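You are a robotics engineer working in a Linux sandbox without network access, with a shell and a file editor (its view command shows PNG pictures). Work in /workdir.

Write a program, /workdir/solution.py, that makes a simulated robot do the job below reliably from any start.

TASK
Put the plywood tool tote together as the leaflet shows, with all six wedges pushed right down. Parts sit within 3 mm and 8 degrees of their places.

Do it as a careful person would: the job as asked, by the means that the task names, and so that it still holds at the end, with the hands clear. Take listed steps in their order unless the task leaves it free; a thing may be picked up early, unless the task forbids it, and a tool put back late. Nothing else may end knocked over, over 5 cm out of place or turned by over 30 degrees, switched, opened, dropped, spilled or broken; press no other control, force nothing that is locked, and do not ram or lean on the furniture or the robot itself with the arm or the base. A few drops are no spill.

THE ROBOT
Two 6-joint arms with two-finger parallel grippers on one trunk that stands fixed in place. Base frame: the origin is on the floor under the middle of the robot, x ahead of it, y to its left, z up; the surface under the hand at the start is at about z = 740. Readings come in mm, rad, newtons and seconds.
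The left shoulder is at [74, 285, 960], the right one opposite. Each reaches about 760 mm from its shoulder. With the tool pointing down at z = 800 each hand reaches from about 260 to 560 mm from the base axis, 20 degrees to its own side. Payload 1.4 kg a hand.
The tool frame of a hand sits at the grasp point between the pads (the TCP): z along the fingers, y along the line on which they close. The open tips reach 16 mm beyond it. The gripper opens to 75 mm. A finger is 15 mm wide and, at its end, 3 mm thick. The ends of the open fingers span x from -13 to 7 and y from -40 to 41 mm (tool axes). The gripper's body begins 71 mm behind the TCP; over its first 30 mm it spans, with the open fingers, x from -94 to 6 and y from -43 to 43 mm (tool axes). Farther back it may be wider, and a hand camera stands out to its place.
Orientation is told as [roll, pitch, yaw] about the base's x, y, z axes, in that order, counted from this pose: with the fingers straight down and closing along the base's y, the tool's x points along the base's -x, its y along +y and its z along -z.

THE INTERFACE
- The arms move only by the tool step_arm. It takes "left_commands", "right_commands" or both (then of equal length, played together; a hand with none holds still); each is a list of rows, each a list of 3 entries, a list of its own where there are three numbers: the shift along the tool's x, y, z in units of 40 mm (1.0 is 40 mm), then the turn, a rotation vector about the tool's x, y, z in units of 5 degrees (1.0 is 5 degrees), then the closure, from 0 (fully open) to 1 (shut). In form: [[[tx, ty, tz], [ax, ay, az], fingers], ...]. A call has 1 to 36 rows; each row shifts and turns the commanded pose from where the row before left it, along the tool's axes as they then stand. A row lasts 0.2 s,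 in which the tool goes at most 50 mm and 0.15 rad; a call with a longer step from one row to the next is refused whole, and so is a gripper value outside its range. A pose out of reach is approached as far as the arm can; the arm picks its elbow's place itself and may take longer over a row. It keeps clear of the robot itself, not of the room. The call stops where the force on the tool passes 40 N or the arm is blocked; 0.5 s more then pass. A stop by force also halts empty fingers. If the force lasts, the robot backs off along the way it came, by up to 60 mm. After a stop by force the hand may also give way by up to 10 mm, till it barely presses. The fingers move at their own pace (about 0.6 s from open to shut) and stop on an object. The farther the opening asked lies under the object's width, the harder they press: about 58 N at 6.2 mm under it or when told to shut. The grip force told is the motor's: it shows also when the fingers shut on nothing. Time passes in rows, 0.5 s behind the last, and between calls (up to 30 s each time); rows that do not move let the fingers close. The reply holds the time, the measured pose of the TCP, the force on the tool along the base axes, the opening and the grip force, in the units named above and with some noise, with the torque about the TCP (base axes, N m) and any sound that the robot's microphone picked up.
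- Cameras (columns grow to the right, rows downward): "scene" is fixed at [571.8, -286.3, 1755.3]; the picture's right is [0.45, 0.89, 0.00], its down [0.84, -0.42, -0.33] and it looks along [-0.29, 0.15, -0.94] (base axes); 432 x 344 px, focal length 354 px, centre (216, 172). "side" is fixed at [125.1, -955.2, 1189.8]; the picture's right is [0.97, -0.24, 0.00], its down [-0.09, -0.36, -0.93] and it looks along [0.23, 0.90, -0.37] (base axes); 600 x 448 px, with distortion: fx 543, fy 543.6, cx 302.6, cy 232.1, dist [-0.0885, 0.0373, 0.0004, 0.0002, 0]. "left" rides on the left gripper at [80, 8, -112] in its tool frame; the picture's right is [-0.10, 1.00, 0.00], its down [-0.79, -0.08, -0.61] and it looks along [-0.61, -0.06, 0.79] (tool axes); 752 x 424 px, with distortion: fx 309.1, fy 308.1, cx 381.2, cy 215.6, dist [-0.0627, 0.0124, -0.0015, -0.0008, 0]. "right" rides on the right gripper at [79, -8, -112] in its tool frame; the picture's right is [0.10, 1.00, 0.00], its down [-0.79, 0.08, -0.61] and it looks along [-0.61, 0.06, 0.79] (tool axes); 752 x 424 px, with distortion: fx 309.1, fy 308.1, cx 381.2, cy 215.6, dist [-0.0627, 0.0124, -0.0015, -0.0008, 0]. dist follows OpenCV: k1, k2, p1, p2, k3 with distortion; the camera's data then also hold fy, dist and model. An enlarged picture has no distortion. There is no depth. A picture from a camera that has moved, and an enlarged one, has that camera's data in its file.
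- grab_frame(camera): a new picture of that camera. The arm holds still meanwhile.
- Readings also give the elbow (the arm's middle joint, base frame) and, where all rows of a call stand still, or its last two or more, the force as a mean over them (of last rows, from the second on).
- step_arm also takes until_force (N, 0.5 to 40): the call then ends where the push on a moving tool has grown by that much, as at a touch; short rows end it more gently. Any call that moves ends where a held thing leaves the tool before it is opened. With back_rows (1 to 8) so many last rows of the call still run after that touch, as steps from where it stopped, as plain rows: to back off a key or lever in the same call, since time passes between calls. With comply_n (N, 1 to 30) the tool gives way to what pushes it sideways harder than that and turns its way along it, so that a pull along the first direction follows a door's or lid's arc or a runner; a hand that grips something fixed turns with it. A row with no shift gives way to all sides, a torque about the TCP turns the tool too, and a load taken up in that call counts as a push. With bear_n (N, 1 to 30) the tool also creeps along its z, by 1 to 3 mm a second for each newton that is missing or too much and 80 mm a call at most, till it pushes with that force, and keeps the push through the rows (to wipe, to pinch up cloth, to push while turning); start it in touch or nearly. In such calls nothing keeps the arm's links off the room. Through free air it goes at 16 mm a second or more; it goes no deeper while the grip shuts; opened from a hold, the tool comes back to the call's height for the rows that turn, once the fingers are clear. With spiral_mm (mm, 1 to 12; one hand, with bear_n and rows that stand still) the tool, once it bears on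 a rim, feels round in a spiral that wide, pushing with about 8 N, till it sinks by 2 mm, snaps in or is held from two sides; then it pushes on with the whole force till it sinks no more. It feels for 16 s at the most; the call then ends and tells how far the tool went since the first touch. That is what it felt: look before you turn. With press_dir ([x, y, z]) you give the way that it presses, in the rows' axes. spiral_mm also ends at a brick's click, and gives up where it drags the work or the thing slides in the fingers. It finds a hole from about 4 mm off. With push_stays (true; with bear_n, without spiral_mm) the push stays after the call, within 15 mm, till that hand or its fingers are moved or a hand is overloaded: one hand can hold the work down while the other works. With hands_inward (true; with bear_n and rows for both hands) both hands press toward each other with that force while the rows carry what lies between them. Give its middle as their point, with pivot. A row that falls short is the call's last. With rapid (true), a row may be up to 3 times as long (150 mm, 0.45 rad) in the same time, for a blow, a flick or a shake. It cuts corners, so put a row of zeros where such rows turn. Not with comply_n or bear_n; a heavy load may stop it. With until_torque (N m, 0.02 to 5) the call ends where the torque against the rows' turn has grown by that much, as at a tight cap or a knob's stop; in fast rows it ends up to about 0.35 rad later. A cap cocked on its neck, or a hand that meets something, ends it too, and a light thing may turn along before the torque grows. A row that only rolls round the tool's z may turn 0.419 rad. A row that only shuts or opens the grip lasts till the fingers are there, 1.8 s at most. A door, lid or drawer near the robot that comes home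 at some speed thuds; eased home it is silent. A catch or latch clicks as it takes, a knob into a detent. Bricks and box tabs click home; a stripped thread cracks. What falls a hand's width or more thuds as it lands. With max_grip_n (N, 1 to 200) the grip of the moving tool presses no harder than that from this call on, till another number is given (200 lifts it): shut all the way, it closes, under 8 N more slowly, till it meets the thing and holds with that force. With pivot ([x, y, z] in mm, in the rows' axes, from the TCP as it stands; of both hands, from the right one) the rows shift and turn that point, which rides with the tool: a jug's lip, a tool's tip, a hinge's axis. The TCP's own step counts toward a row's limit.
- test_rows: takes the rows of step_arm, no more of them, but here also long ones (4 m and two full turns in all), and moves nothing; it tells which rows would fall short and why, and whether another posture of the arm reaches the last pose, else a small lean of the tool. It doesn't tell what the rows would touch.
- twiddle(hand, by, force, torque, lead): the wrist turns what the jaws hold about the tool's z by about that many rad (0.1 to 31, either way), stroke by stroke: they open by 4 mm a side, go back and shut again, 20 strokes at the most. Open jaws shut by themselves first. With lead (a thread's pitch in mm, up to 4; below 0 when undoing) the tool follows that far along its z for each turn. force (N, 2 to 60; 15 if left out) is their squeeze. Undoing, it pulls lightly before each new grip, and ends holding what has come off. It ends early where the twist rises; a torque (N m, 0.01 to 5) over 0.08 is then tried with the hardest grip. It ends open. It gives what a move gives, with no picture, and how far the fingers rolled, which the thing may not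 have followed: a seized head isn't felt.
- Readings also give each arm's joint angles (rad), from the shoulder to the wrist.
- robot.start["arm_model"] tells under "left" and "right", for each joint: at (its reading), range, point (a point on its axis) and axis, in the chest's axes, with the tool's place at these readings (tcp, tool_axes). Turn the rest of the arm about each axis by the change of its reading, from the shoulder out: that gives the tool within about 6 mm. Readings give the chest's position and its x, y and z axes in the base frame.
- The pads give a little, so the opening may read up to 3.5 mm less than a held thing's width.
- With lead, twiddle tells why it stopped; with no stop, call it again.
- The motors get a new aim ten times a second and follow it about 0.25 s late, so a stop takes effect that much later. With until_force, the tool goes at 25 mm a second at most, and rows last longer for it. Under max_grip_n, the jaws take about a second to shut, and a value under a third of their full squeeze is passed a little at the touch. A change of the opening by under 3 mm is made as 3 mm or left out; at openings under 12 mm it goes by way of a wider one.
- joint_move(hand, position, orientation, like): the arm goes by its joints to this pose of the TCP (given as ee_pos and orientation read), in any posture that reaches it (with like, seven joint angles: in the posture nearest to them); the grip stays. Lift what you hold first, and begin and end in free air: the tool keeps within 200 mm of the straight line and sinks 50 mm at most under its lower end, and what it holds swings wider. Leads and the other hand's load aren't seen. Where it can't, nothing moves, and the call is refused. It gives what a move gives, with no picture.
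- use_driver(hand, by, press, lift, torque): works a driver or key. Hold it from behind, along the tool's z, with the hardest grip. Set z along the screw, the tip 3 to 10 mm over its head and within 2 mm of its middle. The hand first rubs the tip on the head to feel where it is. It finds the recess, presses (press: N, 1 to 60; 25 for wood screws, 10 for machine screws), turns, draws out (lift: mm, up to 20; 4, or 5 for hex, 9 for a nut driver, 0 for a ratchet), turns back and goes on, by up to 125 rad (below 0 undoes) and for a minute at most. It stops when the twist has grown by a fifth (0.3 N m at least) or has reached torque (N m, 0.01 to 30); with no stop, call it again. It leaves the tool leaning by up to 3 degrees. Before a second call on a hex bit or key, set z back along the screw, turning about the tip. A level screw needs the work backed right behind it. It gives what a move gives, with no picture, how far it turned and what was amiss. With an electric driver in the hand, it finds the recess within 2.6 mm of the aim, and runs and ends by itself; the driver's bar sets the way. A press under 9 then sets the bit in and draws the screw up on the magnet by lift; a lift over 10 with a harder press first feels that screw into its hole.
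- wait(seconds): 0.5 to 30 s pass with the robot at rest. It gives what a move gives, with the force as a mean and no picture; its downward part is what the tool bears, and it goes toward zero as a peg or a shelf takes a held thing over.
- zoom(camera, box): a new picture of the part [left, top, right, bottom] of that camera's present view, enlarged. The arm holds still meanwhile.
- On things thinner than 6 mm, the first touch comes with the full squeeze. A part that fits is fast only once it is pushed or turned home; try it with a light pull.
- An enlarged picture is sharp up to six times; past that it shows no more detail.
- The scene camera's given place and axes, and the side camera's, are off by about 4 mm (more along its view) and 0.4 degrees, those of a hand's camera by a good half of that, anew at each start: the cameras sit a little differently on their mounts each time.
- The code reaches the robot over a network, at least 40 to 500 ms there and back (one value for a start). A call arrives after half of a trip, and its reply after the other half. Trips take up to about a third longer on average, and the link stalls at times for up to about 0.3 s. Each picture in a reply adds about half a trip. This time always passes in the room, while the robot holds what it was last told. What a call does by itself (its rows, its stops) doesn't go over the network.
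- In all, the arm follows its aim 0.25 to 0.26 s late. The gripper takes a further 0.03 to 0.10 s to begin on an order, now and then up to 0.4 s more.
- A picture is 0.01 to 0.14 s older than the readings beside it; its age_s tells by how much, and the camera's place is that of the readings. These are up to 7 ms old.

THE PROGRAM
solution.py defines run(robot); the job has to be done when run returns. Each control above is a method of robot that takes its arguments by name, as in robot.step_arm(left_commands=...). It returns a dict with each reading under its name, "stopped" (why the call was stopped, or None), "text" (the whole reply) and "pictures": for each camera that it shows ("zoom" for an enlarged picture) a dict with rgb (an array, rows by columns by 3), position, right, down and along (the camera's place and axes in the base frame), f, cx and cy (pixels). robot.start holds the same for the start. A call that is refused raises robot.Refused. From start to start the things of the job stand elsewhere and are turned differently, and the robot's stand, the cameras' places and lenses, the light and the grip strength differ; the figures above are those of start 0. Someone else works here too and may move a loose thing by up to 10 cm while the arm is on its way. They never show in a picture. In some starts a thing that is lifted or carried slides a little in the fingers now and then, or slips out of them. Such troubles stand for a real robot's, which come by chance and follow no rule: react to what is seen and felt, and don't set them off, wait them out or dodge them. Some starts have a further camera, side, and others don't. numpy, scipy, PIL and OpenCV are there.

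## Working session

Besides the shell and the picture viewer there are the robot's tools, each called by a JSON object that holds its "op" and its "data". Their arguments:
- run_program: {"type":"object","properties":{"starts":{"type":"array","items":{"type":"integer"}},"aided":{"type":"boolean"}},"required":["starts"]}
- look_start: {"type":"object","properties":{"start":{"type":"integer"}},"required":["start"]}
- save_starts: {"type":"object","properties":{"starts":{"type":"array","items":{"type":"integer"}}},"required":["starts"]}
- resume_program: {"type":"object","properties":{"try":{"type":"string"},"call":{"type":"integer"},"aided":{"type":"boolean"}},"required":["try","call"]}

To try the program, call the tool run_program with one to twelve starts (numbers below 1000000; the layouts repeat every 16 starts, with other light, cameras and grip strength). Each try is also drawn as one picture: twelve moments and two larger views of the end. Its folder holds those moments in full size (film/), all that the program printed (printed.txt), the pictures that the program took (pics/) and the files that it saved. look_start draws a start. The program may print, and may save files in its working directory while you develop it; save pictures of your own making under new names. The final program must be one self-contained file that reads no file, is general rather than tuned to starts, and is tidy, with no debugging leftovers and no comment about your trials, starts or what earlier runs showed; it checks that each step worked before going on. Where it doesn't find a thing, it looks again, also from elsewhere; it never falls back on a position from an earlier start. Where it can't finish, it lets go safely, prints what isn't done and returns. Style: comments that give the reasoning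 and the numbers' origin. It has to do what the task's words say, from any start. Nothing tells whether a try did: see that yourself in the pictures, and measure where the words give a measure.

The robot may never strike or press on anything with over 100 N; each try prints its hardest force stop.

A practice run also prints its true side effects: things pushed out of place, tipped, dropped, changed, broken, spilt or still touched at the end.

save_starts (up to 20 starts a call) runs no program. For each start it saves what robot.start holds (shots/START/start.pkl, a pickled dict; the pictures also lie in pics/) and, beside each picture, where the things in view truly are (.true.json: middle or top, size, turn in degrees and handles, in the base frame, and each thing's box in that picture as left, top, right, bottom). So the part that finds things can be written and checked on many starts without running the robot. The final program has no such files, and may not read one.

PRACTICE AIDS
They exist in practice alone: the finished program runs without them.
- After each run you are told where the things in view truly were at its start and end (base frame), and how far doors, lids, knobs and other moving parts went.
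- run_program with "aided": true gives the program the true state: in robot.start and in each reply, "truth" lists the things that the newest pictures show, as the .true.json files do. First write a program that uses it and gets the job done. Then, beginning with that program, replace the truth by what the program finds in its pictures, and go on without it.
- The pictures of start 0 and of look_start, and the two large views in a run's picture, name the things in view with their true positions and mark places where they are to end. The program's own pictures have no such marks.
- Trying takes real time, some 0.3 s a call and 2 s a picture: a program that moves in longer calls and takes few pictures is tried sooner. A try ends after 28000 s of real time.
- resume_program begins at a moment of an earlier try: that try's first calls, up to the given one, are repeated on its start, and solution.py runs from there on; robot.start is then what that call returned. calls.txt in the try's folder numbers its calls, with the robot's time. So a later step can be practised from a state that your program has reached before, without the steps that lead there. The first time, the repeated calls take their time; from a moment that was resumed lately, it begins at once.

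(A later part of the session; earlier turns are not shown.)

```bash
cd /workdir; cat src/f_find.py src/g_bench.py
```

```text
# ---------------------------------------------------------------------------
# Finding things whose place is not known
# ---------------------------------------------------------------------------

GRID = 3.0          # mm between the places tried
TURNS = 12          # directions into which edges are sorted


def edge_maps(picture, xs, ys, z):
    """How much each grid point of the level plane z looks like an edge, for each direction of its normal."""
    points = np.stack(list(np.meshgrid(xs, ys, indexing="ij")) + [np.full((len(xs), len(ys)), z)], -1)
    pixels, depth = picture.project(points)
    shown = picture.within(pixels, depth, 3)
    cell = GRID * picture.f[0] / np.median(depth[shown]) if shown.any() else 1.0
    flat = picture.sample(cv2.GaussianBlur(picture.tones, (0, 0), max(0.3 * cell, 0.1)), pixels)
    gx, gy = np.gradient(flat, axis=(0, 1))
    xx, xy, yy = (gx * gx).sum(2), (gx * gy).sum(2), (gy * gy).sum(2)
    maps = []
    for angle in np.arange(TURNS) * np.pi / TURNS:
        c, s = np.cos(angle), np.sin(angle)
        across = c * c * xx + 2 * c * s * xy + s * s * yy
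        like = (across / (across + 0.04 ** 2) * (across / (xx + yy + 1e-9)) ** 4 * shown).astype(np.float32)
        like = cv2.dilate(like, np.ones((3, 3), np.uint8))
        # An edge counts for less where there are many, as on the leaflet.
        maps.append(np.round(100 * (like - cv2.blur(like, (13, 13)))).astype(np.int16))
    return maps


def likely_places(picture, members, area, turns, keep=4):
    """The best poses on the table, within area (x0, x1, y0, y1) and between two turns, for shapes at poses relative to one another."""
    bodies = [Body("", shape, T) for shape, T in members]
    rows = []
    for body in bodies:
        T, e = body.T, body.shape.edge
        e = np.hstack([apply(T, e[:, :3])] + [e[:, k:k + 3] @ T[:3, :3].T for k in (3, 6, 9)])
        rows.append(e[(np.abs(e[:, 5]) < 0.01) & (np.maximum(e[:, 8], e[:, 11]) > 0.4)])
    rows = np.vstack(rows)
    rows = rows[unhidden(3000 * Z, rows[:, :3], bodies)]
    levels, counts = np.unique(rows[:, 2].round(), return_counts=True)
    levels = levels[counts >= 0.04 * len(rows)]
    rows = rows[np.isin(rows[:, 2].round(), levels)]
    rows = rows[np.random.default_rng(0).permutation(len(rows))[:110]]
    rim = int(norm(rows[:, :2], axis=1).max() / GRID) + 2
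    xs, ys = (np.arange(a - rim * GRID, b + rim * GRID, GRID) for a, b in (area[:2], area[2:]))
    maps = {z: edge_maps(picture, xs, ys, TABLE + z) for z in levels}
    nx, ny = len(xs) - 2 * rim, len(ys) - 2 * rim
    best, best_yaw = np.full((nx, ny), -10 ** 4, np.int16), np.zeros((nx, ny))
    for yaw in np.arange(*turns, 2 * GRID / (rim * GRID)):
        R = rot(Z * yaw)
        cells = np.round(rows[:, :3] @ R[:2].T / GRID).astype(int) + rim
        bins = np.round((np.arctan2(rows[:, 4], rows[:, 3]) + yaw + np.pi / 2) / np.pi * TURNS).astype(int) % TURNS
        total = np.zeros((nx, ny), np.int16)
        for (i, j), k, z in zip(cells, bins, rows[:, 2].round()):
            total += maps[z][k][i:i + nx, j:j + ny]
        best_yaw[total > best] = yaw
        best = np.maximum(best, total)
    places = []
    for _ in range(keep):
        i, j = np.unravel_index(best.argmax(), best.shape)
        places.append(flat_pose(xs[i + rim], ys[j + rim], TABLE, best_yaw[i, j]))
        best[max(i - 3, 0):i + 4, max(j - 3, 0):j + 4] = -10 ** 4
    return places


def redness(picture):
    """From -1 to 1: how far each pixel has the wedges' reddish brown rather than the table's tan."""
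    r, g, b = cv2.split(np.log(cv2.GaussianBlur(picture.rgb.astype(np.float32), (0, 0), 1.0) + 6))
    # Light and shade move a colour along one line of these two ratios; the wedges lie 0.12 to 0.22 off it.
    off = (r - g) - 0.5 * (g - b)
    return np.clip((off - picture.camera.tan - 0.08) / 0.04, -1, 1)


def usual_tan(picture):
    r, g, b = cv2.split(np.log(cv2.GaussianBlur(picture.rgb.astype(np.float32), (0, 0), 1.0) + 6))
    return np.median(((r - g) - 0.5 * (g - b))[(r - g > 0.15) & (g - b > 0.15)])


def silhouette(picture, T, scale=1.0):
    """A wedge at T as a small mask, with the pixel of its upper left corner."""
    hulls = [picture.project(apply(T, solid))[0] * scale for solid in WEDGE.solids]
    corner = np.vstack(hulls).min(0).astype(int)
    mask = np.zeros(np.minimum(np.vstack(hulls).max(0).astype(int) - corner + 2, 2000)[::-1], np.uint8)
    for hull in hulls:
        cv2.fillConvexPoly(mask, cv2.convexHull(((hull - corner) * 16).astype(np.int32)), 1, shift=4)
    return mask, corner


def covered(picture, poses):
    """Which pixels wedges at these poses cover."""
    mask = np.zeros(picture.size[::-1], np.uint8)
    for T in poses:
        for solid in WEDGE.solids:
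            pixels, depth = picture.project(apply(T, solid))
            if depth.min() > 25:
                cv2.fillConvexPoly(mask, cv2.convexHull((pixels * 16).astype(np.int32)), 1, shift=4)
    return mask


def on_ray(picture, pixel, z):
    eye, ray = picture.camera.T[:3, 3], picture.rays([pixel])[0]
    return eye + ray * (z - eye[2]) / min(ray[2], -1e-3)


# How a loose part can stand or lie on a level: the turn, and the height of its frame.
WEDGE_LIES = [(np.eye(3), SHANK), (rot(Y * np.pi / 2), 6.0), (rot(X * np.pi / 2), 8.0)]
LIES = {BAR: [(np.eye(3), 8.0), (rot(X * np.pi / 2), 10.0)],
        **{panel: [(np.eye(3), 0.0), (rot(X * np.pi / 2), 4.5)] for panel in (END, SIDE, DIVIDER)}}


def wedge_guesses(picture, evidence, pixel, level):
    """For each way to lie on the level, the two poses near the pixel that cover most of the evidence."""
    scale = min(1.0, 1.5 * norm(on_ray(picture, pixel, level) - picture.camera.T[:3, 3]) / picture.f[0])
    reach = 70
    corner = (np.asarray(pixel) * scale).astype(int) - reach
    patch = cv2.warpAffine(cv2.GaussianBlur(evidence, (0, 0), 0.4 / scale),
                           np.array([[scale, 0, -corner[0]], [0, scale, -corner[1]]]), (2 * reach, 2 * reach))
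    guesses = []
    for k, (R, height) in list(enumerate(WEDGE_LIES))[int(level > TABLE):]:     # one that fell there won't stand
        rated = []
        for yaw in np.arange(0, 360 if k else 180, 10) * DEG:
            mask, at = silhouette(picture, pose(on_ray(picture, pixel, level + height), rot(Z * yaw) @ R), scale)
            if max(mask.shape) < 2 * reach:
                _, gain, _, place = cv2.minMaxLoc(cv2.matchTemplate(patch, mask.astype(np.float32), cv2.TM_CCORR))
                origin = on_ray(picture, pixel + (corner + place - at) / scale, level + height)
                rated.append((gain, yaw, pose(origin, rot(Z * yaw) @ R)))
        rated.sort(key=lambda r: -r[0])
        others = [r for r in rated if abs(np.sin((r[1] - rated[0][1]) / (2 if k else 1))) > 0.4]
        guesses += [r[2] for r in rated[:1] + others[:1]]
    return guesses


def leaflet_edge(picture, near, hiders):
    """The pose of the leaflet's lower edge: the line behind the point near where white paper begins."""
    rgb = cv2.blur(picture.rgb.astype(np.float32), (2, 2)) + 6
    paper = (np.log(rgb[..., 0] / rgb[..., 2]) < 0.3) * np.clip(rgb.min(2) / np.percentile(rgb.min(2), 97), 0, 1)
    along, back = np.meshgrid(np.arange(-520, 521, 8.0), np.arange(0, 330, 3.0))
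    best = (0, None)
    for yaw in np.arange(-24, 25, 1.5) * DEG:
        frame = flat_pose(near[0], near[1], TABLE, yaw)
        points = apply(frame, np.stack([back, along, 0 * back], -1))
        pixels, depth = picture.project(points)
        seen = picture.within(pixels, depth) & unhidden(picture.camera.T[:3, 3], points.reshape(-1, 3), hiders).reshape(back.shape)
        white = picture.sample(paper.astype(np.float32), pixels) * seen
        # Paper behind the line and none before it, over the leaflet's 420 mm.
        step = cv2.filter2D(white, -1, np.outer([-1] * 6 + [0] + [1, 1, 1, 0.5, 0.3, 0.2], np.ones(53)), borderType=cv2.BORDER_CONSTANT)
        i, j = np.unravel_index(step.argmax(), step.shape)
        best = max(best, (step[i, j] / 212, frame @ pose((back[i, j], along[i, j], 0))), key=lambda b: b[0])
    return best[1] if best[0] > 0.15 else None




def table_side(picture, near, start, hiders):
    """How far the table is seen to go on beyond y = start, away from the robot's middle: up to the
    first line along x at which the tone changes, or at which the picture shows no more of it."""
    ys = start + np.sign(start) * np.arange(0, 400, 8.0)
    points = np.array([[(x, y, TABLE) for x in near + np.arange(20, 400, 10)] for y in ys])
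    pixels, depth = picture.project(points)
    seen = picture.within(pixels, depth) & unhidden(picture.camera.T[:3, 3], points.reshape(-1, 3), hiders).reshape(depth.shape)
    tones = picture.sample(picture.tones, pixels)
    for k in range(2, len(ys)):
        both = seen[k] & seen[k - 2]
        if both.sum() < 6 or np.median(norm(tones[k, both] - tones[k - 2, both], axis=1)) > 0.08:
            break
    return ys[k - 2]


# ---------------------------------------------------------------------------
# The bench: what is known to be on it, looking at it, and moving over it
# ---------------------------------------------------------------------------

# What the joints' clearances leave a built-in part: mm along and degrees about its own axes.
PLAY = {END: ((0.5, 0.5, 0), (0.3, 0, 0.3)), SIDE: ((0.5, 0.6, 0.2), (0.7, 0, 0.3)), DIVIDER: ((0.6, 0.6, 0.2), (0.7, 0, 0.4)),
        BAR: ((1.0, 0.6, 0.4), (0, 0, 0.3)), WEDGE: ((0.4, 0.3, 0.3), (0, 0, 0))}


def clearance(centres, radii, bodies, most=30.0, table=True):
    """The room, up to most, between each ball (poses, balls) and the table or any of the bodies."""
    points, radii = centres.reshape(-1, 3), np.tile(radii, len(centres))
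    room = np.minimum(points[:, 2] - TABLE - radii, most) if table else np.full(len(points), float(most))
    low, high = points.min(0) - most - radii.max(), points.max(0) + most + radii.max()
    for body in bodies:
        T, shape = body.T, body.shape
        middle = apply(T, shape.middle)
        if norm(middle - np.clip(middle, low, high)) < shape.radius:
            local = apply(inv(T), points)
            near = np.maximum(shape.low - local, local - shape.high).max(1) - radii < most
            if near.any():
                room[near] = np.minimum(room[near], shape.distance(local[near]) - radii[near])
    return room.reshape(centres.shape[:2])


def travel_time(a, b):
    """A rough measure, in rad, of the way between angles."""
    return (np.abs(a - b) * (1.5, 1.5, 1.2, 1, 1, 1)).max(-1)


class Bench:
    def __init__(self, robot):
        start = robot.start
        self.robot = robot
        self.arms = left, right = Arm(robot, "left"), Arm(robot, "right")
        left.other, right.other = right, left
        self.scene = Body("scene", None, camera_pose(start["pictures"]["scene"]))
        self.lenses = {name: lens_of(start["pictures"][name]) for name in ("scene", "left", "right")}
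        self.trunk = Body("trunk", TRUNK, pose(start["chest position"]), margin=5)
        for camera in (self.scene, left.camera, right.camera):
            camera.tan = usual_tan(Picture(start["pictures"][camera.name], camera))
        self.things = []
        self.walls = []         # what the arms keep behind at either side of the table
        self.table_top = None   # the least and the greatest x and y at which the table surely is
        self.steps = []         # the seats of each step of the leaflet
        self.waiting = None     # a part that has been put down only to be taken in another grip
        self.missing = []       # parts that have gone astray, each where it was last known
        self.doubted = set()    # things that a picture has not shown in their place
        self.random = np.random.default_rng(0)

    # Looking

    def group(self, root):
        return [thing for thing in self.things if thing.rides_on(root)]

    def hiders(self):
        return self.things + [self.trunk] + self.arms[0].bodies + self.arms[1].bodies

    def zoom_box(self, camera, points, margin):
        """The part of the camera's picture that holds the points with margin mm around them."""
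        whole = Picture(self.lenses[camera.name], camera)
        pixels, depth = whole.project(np.atleast_2d(points))
        low, high = pixels.min(0), pixels.max(0)
        share = ((high - low + 2 * margin * whole.f / max(depth.min(), 50)) / whole.size).max()
        half = np.clip(share, 1 / 6, 1) * whole.size / 2        # a picture is sharp up to six times
        middle = np.clip((low + high) / 2, half, whole.size - half)
        return np.r_[middle - half, middle + half].round()

    def picture(self, camera, points=None, margin=30):
        if points is None:
            return Picture(self.robot.grab_frame(camera=camera.name)["pictures"][camera.name], camera)
        box = self.zoom_box(camera, points, margin).astype(int).tolist()
        return Picture(self.robot.zoom(camera=camera.name, box=box)["pictures"]["zoom"], camera)

    def imagined(self, camera, points=None, margin=30):
        lens = self.lenses[camera.name]
        if points is not None:
            box = self.zoom_box(camera, points, margin)
            times = lens["size"][0] / (box[2] - box[0])
            lens = {"f": lens["f"] * times, "cx": (lens["cx"] - box[0]) * times, "cy": (lens["cy"] - box[1]) * times,
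                    "size": lens["size"]}
        return Picture(lens, camera)

    def in_view(self, pictures):
        return [thing for thing in self.things if thing.shape is not LEAFLET and any(
            p.within(*p.project(apply(thing.T, thing.shape.outline))).sum() > 3 for p in pictures)]

    def count_seen(self, picture, body):
        """How many of the body's edge points the picture should show."""
        return len(Fit([picture], [body], self.hiders(), {}, 0)._points(picture)[0])

    def freedoms(self, pictures, shown, free):
        """Besides the free bodies, the hands are loose, the tote's parts have their play, and
        the things on the table are a little loose even where nothing has moved them."""
        bases = {t: on_table(t.slack, t.slack / 2) for t in self.things if t.parent is None and any(s.rides_on(t) for s in shown)}
        bases.update({t: loose(*PLAY[t.shape], t.T) for t in shown if t.home is not None})
        bases.update({a.hand: a.looseness() for a in self.arms if a.held in shown or any(p.camera is a.camera for p in pictures)})
        return {**bases, **free}

    def fit(self, pictures, free=None, tries=2):
        """Puts the hands, the free bodies and all else in view where the pictures show them."""
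        shown, free = self.in_view(pictures), free or {}
        if not shown:
            raise Trouble("nothing known is in view")
        for part in shown:
            if part.home is not None and part not in free:
                part.local = part.home
        bases = self.freedoms(pictures, shown, free)
        fit = Fit(pictures, shown, self.hiders(), bases, tries)
        pushed = {root: self.pushed_to(fit, root) for root in bases if root in self.things and root.parent is None}
        if any(T is not None for T in pushed.values()):
            fit.undo()
            for root, T in pushed.items():
                root.T = root.T if T is None else T
            fit = Fit(pictures, shown, self.hiders(), bases, tries)
        for arm in self.arms:
            if arm.hand in bases:
                span = fit.spans[fit.free.index(arm.hand)]
                arm.learn(bases[arm.hand], fit.z[span], fit.spread[span, span])
        if fit.agrees(shown, 100, 0.65):        # a fit that is good as a whole also shows what has gone from its place
            self.doubted |= {t for t in shown if fit.seen(t)[0] >= 25 and fit.seen(t)[1] < 0.35}
            self.doubted -= {t for t in shown if fit.agrees([t], 25, 0.6)}
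        return fit

    def pushed_to(self, fit, root):
        """Where a thing is, if the fit found few of its edges and clearly more are found up to 30 mm away."""
        group = [thing for thing in fit.shown if thing.rides_on(root)]
        count, share = fit.seen(*group)
        if count < 25 or share > 0.7:
            return None
        wider = Fit(fit.pictures, group, self.hiders(), {root: on_table(11, 25 if root.shape is WEDGE else 4)}, 4)
        T = root.T
        wider.undo()
        return T if wider.agrees(group, 25, max(share + 0.15, 0.62)) else None

    # Moving

    def obstacles(self, arm, but=(), other=True):
        bodies = [t for t in self.things if t is not arm.held and t not in but] + [self.trunk] + self.walls
        return bodies + arm.other.bodies if other else [b for b in bodies if b is not arm.other.held]

    def room(self, arm, q, bodies, table=True):
        """The least room round the arm and what it holds, at each of the angles q."""
        return clearance(*arm.balls(q, arm.opening), bodies, table=table).min(1)

    def raised(self, arm, q, height):
        """Angles that have the hand so much higher, drawn in as far as that needs."""
        T = forward(q, arm.foot)[0]
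        inward = unit((arm.foot - T[:3, 3]) * (1, 1, 0))
        tried = inverse(np.array([shifted(T, height * Z + back * inward) for back in range(0, 200, 20)]), arm.foot)
        good = spare(tried) > min(spare(q), 5 * DEG) - DEG
        return tried[good.argmax()] if good.any() else q

    def escape(self, arm, q, bodies):
        """Steps of a few mm out of a tight place, each the best of many for room and height, till 45 mm are free."""
        def merit(qs):
            room = clearance(*arm.balls(qs, arm.opening), bodies, 50).min(1)
            return room + 0.25 * forward(qs, arm.foot)[0][:, 2, 3], room

        steps = [q]
        while len(steps) < 25 and merit(steps[-1][None])[1][0] < 45:
            tried = steps[-1] + self.random.uniform(-1, 1, (120, 6)) * np.array([1, 1, 1.5, 2, 2, 3]) * DEG
            tried = np.vstack([steps[-1], tried[spare(tried) > min(spare(steps[-1]), 3 * DEG)]])
            steps.append(tried[merit(tried)[0].argmax()])
        return steps

    def is_clear(self, arm, corners, bodies):
        """Whether the way through the corners keeps 20 mm clear, or gains room from where it begins and ends."""
        path = np.vstack([corners[0]] + [np.linspace(a, b, int(travel_time(a, b) / (2.5 * DEG)) + 2)[1:]
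                                         for a, b in zip(corners, corners[1:])])
        gone = np.r_[0, np.cumsum(travel_time(path[1:], path[:-1]))]
        if arm.held:        # if it slips out, it is to fall onto the table
            ahead = (forward(path, arm.foot)[0] @ arm.held.local)[:, 0] @ (*arm.held.shape.middle, 1)
            if ahead.min() < min(ahead[0], ahead[-1], self.table_top[0, 0] + 70) - 15:
                return False
        room = self.room(arm, path, bodies)
        return (room >= np.minimum(np.minimum(room[0] + 60 * gone, room[-1] + 60 * (gone[-1] - gone)), 20) - 1).all()

    def route(self, arm, goal, bodies):
        """Corners of a free way by the joints, or None. The straight way is tried first, then ever
        higher ones; then the same from outside the tight places at either end, and with detours."""
        if self.is_clear(arm, [arm.q, goal], bodies):
            return [goal]
        for tight in (False, True):
            out, back = (self.escape(arm, q, bodies) if tight else [q] for q in (arm.q, goal))
            ways = [[out[-1], self.raised(arm, out[-1], a), self.raised(arm, back[-1], b), back[-1]]
                    for a, b in itertools.product((0, 50, 110, 190), repeat=2)]
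            detours = [way[:2] + [(way[1] + way[2]) / 2 + self.random.normal(0, (0.35, 0.4, 0.3, 0.4, 0.4, 0.5))] + way[2:]
                       for way in ways * 12 * tight]
            for options in (ways, [way for way in detours if spare(way[2]) > 0.1]):
                for way in sorted(options, key=lambda w: travel_time(np.array(w[1:]), np.array(w[:-1])).sum()):
                    if self.is_clear(arm, way, bodies):
                        return out[1:] + way[1:-1] + back[::-1]
        return None

    def go_by(self, arm, corners):
        if not corners:
            raise Trouble(f"the {arm.side} arm has no free way")
        must(arm.follow(corners, lambda qs: self.room(arm, qs, self.obstacles(arm))))

    def travel(self, arm, goal, unseen=()):
        """Takes the arm to the angles, after sending the other away if that is in the way."""
        bodies = self.obstacles(arm) + list(unseen)
        corners = self.room(arm, goal, arm.other.bodies, table=False)[0] > 20 and self.route(arm, goal, bodies)
        if not corners and not arm.other.busy:
            self.park(arm.other)
            corners = self.route(arm, goal, bodies)
        self.go_by(arm, corners)

    def park(self, arm, swing=15):
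        """Draws the arm in with the fingers down, 280 mm over the table, swung so far to its own side."""
        goal = np.array([arm.sign * swing, -20, 105, 85, 0, 0]) * DEG
        if arm.held:        # with a load it stays over the table, as far to that side as it can
            options = DEG * np.array([(arm.sign * a, -20 + 15 * k, 105 - 11 * k, 85 - 13 * k, 0, 0)
                                      for a in range(60, -31, -10) for k in range(5)])
            places = (forward(options, arm.foot)[0] @ arm.held.local @ (*arm.held.shape.middle, 1))[:, :2]
            able = ((places > self.table_top[0] + 70) & (places < self.table_top[1] - 70)).all(1)
            able &= self.room(arm, options, self.obstacles(arm)) > 25
            goal = options[able.argmax()] if able.any() else arm.q
        if travel_time(arm.q, goal) > 4 * DEG:
            self.go_by(arm, self.route(arm, goal, self.obstacles(arm)))

    def viewpoints(self, arm, point, near, far, lowest):
        """Angles at which the hand's camera has the point in the free part of its picture."""
        count = 6000
        low, high = (-np.pi, lowest * DEG, -np.pi, -20 * DEG, -22 * DEG), (np.pi, np.pi / 2, np.pi, 0, 22 * DEG)
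        azimuth, height, spin, tip, pan = self.random.uniform(low, high, (count, 5)).T
        toward = Rotation.from_euler("ZYZ", np.c_[azimuth, np.pi / 2 + height, spin])
        T = np.tile(np.eye(4), (count, 1, 1))
        T[:, :3, :3] = (toward * Rotation.from_euler("XY", np.c_[tip, pan])).as_matrix()
        T[:, :3, 3] = point - toward.apply(Z) * self.random.uniform(near, far, (count, 1))
        q = arm.reach(T @ inv(arm.camera.local))
        return q[spare(q) > 10 * DEG]

    def best_of(self, arm, options, is_free, cost, count=30):
        """Of the first options that are free, taken by their nearness, the one whose cost
        is least while the arm is imagined there."""
        way = travel_time(options, arm.q)
        order = np.argsort(way + self.random.uniform(0, 1.5, len(way)))
        best, rated = (np.inf, None), 0
        for chunk in np.array_split(order[:1200], 40):
            for k in chunk[is_free(options[chunk])] if len(chunk) and rated < count else []:
                arm.show(options[k])
                best = min(best, (cost() + 0.15 * way[k], k), key=lambda b: b[0])
                rated += 1
        arm.show(arm.q, arm.aim - arm.q)
        return None if best[1] is None else options[best[1]]

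    def go_and_see(self, arm, points, near, far, lowest=45, unknown=0):
        """Brings the hand's camera to where it sees most of the points. Things not found yet may be so high."""
        def missed():
            view = self.imagined(arm.camera)
            seen = view.within(*view.project(points), 15) & unhidden(arm.camera.T[:3, 3], points, self.hiders())
            return 4 * (1 - seen.mean())

        if arm.opening < 75 and not arm.held:
            arm.set_opening(75)
        unseen = [Body("", Shape([box(150, 900, -700, 700, TABLE - 50, TABLE + unknown)]))] if unknown else []
        bodies = self.obstacles(arm, other=arm.other.busy) + unseen
        q = self.best_of(arm, self.viewpoints(arm, points.mean(0), near, far, lowest),
                         lambda qs: self.room(arm, qs, bodies) > 25, missed, 60)
        if q is None:
            raise Trouble(f"the {arm.side} camera can't get a view")
        self.travel(arm, q, unseen)
        return self.picture(arm.camera)
```

```bash
cd /workdir; cat src/h_survey.py
```

```text
# ---------------------------------------------------------------------------
# Taking stock of the bench
# ---------------------------------------------------------------------------

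WORK_AREA = np.array([165, 760, -620, 620])     # what the arms can reach of the table
# What the arms keep out of at either side; a parked hand may swing over its lower part.
WALL = Shape([box(150, 1000, -200, 200, 0, TABLE + 250), box(150, 1000, -80, 80, TABLE + 250, 1500)])
HOLDER_SLOTS = {END: 55.0, SIDE: 0.0, DIVIDER: -55.0}


def corners_of(bodies):
    return np.vstack([apply(b.T, b.shape.corners) for b in bodies])


def around(point, reach):
    """The part of the work area within reach of the point."""
    area = np.repeat(point[:2], 2) + reach * np.array([-1, 1, -1, 1])
    return np.clip(area, np.repeat(WORK_AREA[::2], 2), np.repeat(WORK_AREA[1::2], 2))


class Survey(Bench):
    def of(self, shape):
        return [thing for thing in self.things if thing.shape is shape]

    def overview(self):
        for arm in self.arms:
            if not arm.busy:
                self.park(arm, 105)
        return self.picture(self.scene)

    def hand_view(self, arm, points, near=260, unknown=0):
        """A picture of the points by the hand's camera, with the hand's pose put right by it."""
        picture = self.go_and_see(arm, points, near, near + 80, 50, unknown)
        if self.in_view([picture]):
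            self.fit([picture], tries=3)
        return picture

    def hand_views(self, area, unknown):
        """Pictures by the hands' cameras that together cover the area, from its middle outward."""
        spots = [np.linspace(a, b, 2 * int((b - a) / 300) + 3)[1::2] for a, b in (area[:2], area[2:])]
        middle = area.reshape(2, 2).mean(1)
        for x, y in sorted(itertools.product(*spots), key=lambda spot: norm(spot - middle)):
            points = np.array([(x + a, y + b, TABLE) for a in (-100, 0, 100) for b in (-100, 0, 100)])
            for arm in sorted(self.arms, key=lambda a: -a.sign * y):
                try:
                    if not arm.held:
                        yield self.hand_view(arm, points, 340, unknown)
                        break
                except Trouble:
                    pass

    def spot(self, picture, group, area, turns):
        """Looks for a group of bodies, the first of which carries the others, in the picture."""
        root, before = group[0], group[0].T
        lie = inv(flat_pose(*before[:2, 3], TABLE, heading(before)))
        members = [(body.shape, lie @ body.T) for body in group]
        new = [body for body in group if body not in self.things]
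        places = [place @ members[0][1] for place in likely_places(picture, members, area, turns, 8)]
        places = [T for T in places if self.is_vacant(root.shape, T)] if root.shape in LIES else places
        self.things += new
        for root.T in places[:4]:
            zoom = self.picture(picture.camera, corners_of(group), 40)
            if Fit([zoom], group, self.hiders(), {root: on_table(8, 3)}).agrees(group, 60, 0.55):
                self.fit([zoom], {root: on_table(2, 1)})
                return zoom
        root.T = before
        self.things = [thing for thing in self.things if thing not in new]
        return None

    def survey(self):
        self.things = []
        overview = self.overview()
        self.floor, self.block, self.rest = Body("floor", FLOOR), Body("block", BLOCK), Body("rest", REST)
        self.bar = Body("bar", BAR, pose(27 * Z), self.rest)
        wanted = [(group, WORK_AREA, (0, np.pi)) for group in ([self.floor], [self.block], [self.rest, self.bar])]
        for half in ((60, 620), (-620, -60)):
            holder = Body("holder", HOLDER)
            panels = [Body(name, shape, pose((0, y, 9)), holder)
                      for name, (shape, y) in zip(("end", "side", "divider"), HOLDER_SLOTS.items())]
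            wanted.append(([holder] + panels, np.r_[WORK_AREA[:2], half], (0, 2 * np.pi)))
        for group, _, _ in wanted:
            group[0].T = pose(TABLE * Z)
        zooms = [zoom for zoom in (self.spot(overview, *want) for want in wanted) if zoom]
        if not zooms:
            raise Trouble("none of the parts is to be seen")
        roots = [thing for thing in self.things if thing.parent is None]
        self.fit(zooms, {self.scene: loose((4, 4, 6), 0.4), **{root: on_table(6, 1) for root in roots}})
        behind = max(thing.T[0, 3] for thing in roots if thing.shape is not HOLDER)
        hiders = [Body("", body.shape, body.T, margin=3) for body in self.hiders()]      # as they stood for the overview
        edge = leaflet_edge(overview, (behind, np.mean([root.T[1, 3] for root in roots])), hiders)
        self.things += [Body("leaflet", LEAFLET, edge)] if edge is not None else []
        for group, area, turns in wanted:
            if group[0] not in self.things and not any(self.spot(p, group, area, turns) for p in self.hand_views(area, 165)):
                raise Trouble(f"the {group[0].name} is not to be seen")
        if self.floor.T[1, 0] < 0:      # from here on the floor's x points to the robot's left
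            self.floor.T = self.floor.T @ HALF_TURN
        self.floor_place = self.floor.T
        # The table stands square to the robot and comes at least as near as what stands on it.
        feet = corners_of([self.block] + self.of(HOLDER))
        near = feet[:, 0].min()
        sides = [table_side(overview, near, y, hiders) for y in (feet[:, 1].min(), feet[:, 1].max())]
        self.table_top = np.array([(near, sides[0] + 40), (WORK_AREA[1], sides[1] - 40)])
        # Other furniture stands close beside the table, which ends some 250 mm beyond the holders.
        self.walls = [Body("wall", WALL, pose(Y * y)) for y in (feet[:, 1].min() - 460, feet[:, 1].max() + 460)]
        stretch = np.array([(x, y, 20) for x in np.linspace(-200, 200, 9) for y in (-60, 0, 60)])
        stretch = apply(self.block.T, stretch)
        self.spot_wedges(self.picture(self.scene, stretch, 10))
        for arm in self.arms:
            self.spot_wedges(self.hand_view(arm, stretch[arm.sign * (stretch[:, 1] - stretch[:, 1].mean()) > -60], unknown=50))
        self.find_wedges(self.block.T[:3, 3])

    def lose(self, part):
        part.ride_on(None)
        part.home = None
        self.things.remove(part)
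        self.missing.append(part)
        for seat in itertools.chain(*self.steps):
            seat.part = None if seat.part is part else seat.part

    # Wedges

    def find_wedges(self, near, count=6):
        """Looks on, first round the point near, till so many wedges are known."""
        def views():
            yield self.overview()
            yield from self.hand_views(around(near, 140), 50)
            yield from self.hand_views(WORK_AREA, 50)

        pictures = views()
        while len(self.of(WEDGE)) < count:
            picture = next(pictures, None)
            if picture is None:
                raise Trouble("a wedge is not to be found")
            self.spot_wedges(picture)

    def unexplained(self, picture):
        """The picture's redness, but for the wedges that are known."""
        known = covered(picture, [wedge.T for wedge in self.of(WEDGE)])
        return redness(picture) * (1 - cv2.dilate(known, np.ones((5, 5), np.uint8)))

    def spot_wedges(self, picture):
        """Takes a close look at each red patch of the picture and adds the wedges that it finds."""
        tried = np.zeros(picture.size[::-1], np.uint8)
        eye, leaflets = picture.camera.T[:3, 3], self.of(LEAFLET)
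        while len(self.of(WEDGE)) < 6:
            red = cv2.morphologyEx((self.unexplained(picture) > 0.3).astype(np.uint8), cv2.MORPH_OPEN, np.ones((2, 2)))
            patches = []
            for k, (*_, size) in enumerate((found := cv2.connectedComponentsWithStats(red * (1 - tried)))[2][1:], 1):
                point = on_ray(picture, found[3][k], TABLE + 25)
                area = size * (norm(point - eye) / picture.f[0]) ** 2       # a head's top has 192 square mm
                if (80 < area < 5000 and (np.abs(around(point, 0)[::2] - point[:2]) < 25).all()
                        and unhidden(eye, point[None], leaflets + [self.trunk])[0]):
                    patches.append((min(area, 300), k))
            if not patches:
                return
            patch = (found[1] == max(patches)[1]).astype(np.uint8)
            pixel = cv2.minMaxLoc(cv2.distanceTransform(patch, cv2.DIST_L2, 3))[3]
            wedge = self.identify(picture.camera, on_ray(picture, pixel, TABLE + 25))
            tried |= cv2.circle(patch * (wedge is None), pixel, 2, 1, -1).astype(np.uint8)

    def identify(self, camera, point):
        """Adds the wedge that the camera sees toward the point, if a close picture shows clearly how it lies."""
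        picture = self.picture(camera, point, 45)
        eye, pixel = camera.T[:3, 3], picture.project(point)[0]
        evidence = self.unexplained(picture)
        # Where something stands before the place, a lack of red says nothing.
        grid = np.mgrid[0:picture.size[1]:4, 0:picture.size[0]:4]
        rays = picture.rays(grid[::-1].reshape(2, -1).T)
        free = unhidden(eye, eye + rays / norm(rays, axis=1)[:, None] * norm(point - eye), self.hiders())
        free = cv2.resize(free.reshape(grid.shape[1:]).astype(np.float32), tuple(picture.size.tolist()))
        evidence = np.maximum(evidence, -free)
        hole = loose((0.8, 0.6, 0), (1.5, 1.5, 4), self.block.T)
        guesses = [(T, self.block, hole) for T in self.free_holes()
                   if norm(cross(apply(T, 13 * Z) - eye, unit(point - eye))) < 45]
        for level in TABLE + np.array([0, 9, 28, DECK_Z]):
            if self.bears(on_ray(picture, pixel, level + 8), level, 25):
                guesses += [(T, None, on_table(1.5, 6)) for T in wedge_guesses(picture, evidence, pixel, level)
                            if self.bears(apply(T, 8 * Z), level, 2) and self.is_vacant(WEDGE, T)]
        best = (0, None)
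        for T, parent, play in guesses:
            wedge = Body("wedge", WEDGE, T)
            fit = Fit([picture], [wedge], self.hiders() + [wedge], {wedge: play}, 1)
            mask = covered(picture, [wedge.T]) > 0
            gain = evidence[mask].sum() * (norm(point - eye) / picture.f[0]) ** 2
            clear = fit.agrees([wedge], 22, 0.5) and evidence[mask].sum() > 0.5 * np.abs(evidence[mask]).sum()
            # Being in a hole explains the same patch with fewer free numbers.
            rating = gain + 15 * fit.score + 100 * bool(parent)
            if rating > best[0]:
                wedge.ride_on(parent)
                best = (rating, wedge if clear and gain > 120 else None)
        if best[1]:
            self.things.append(best[1])
        return best[1]

    def free_holes(self):
        holes = [self.block.T @ pose((x, 0, 28)) for x in BLOCK_HOLES]
        return [T for T in holes if all(norm(wedge.T[:3, 3] - T[:3, 3]) > 10 for wedge in self.of(WEDGE))]

    def bears(self, point, level, reach):
        """Whether there is a surface at that level within reach of the point."""
        under = np.array([(*point[:2], level - 2)]) + reach * np.array([(0, 0, 0), X, -X, Y, -Y])
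        return level == TABLE or any(((t.shape.distance(apply(inv(t.T), under)) < 0) &
                                      (t.shape.distance(apply(inv(t.T), under + 4 * Z)) > 0)).any() for t in self.things)

    def is_vacant(self, shape, T):
        return clearance(apply(shifted(T, 3 * Z), shape.outline)[None], np.zeros(len(shape.outline)), self.things).min() > -3
```

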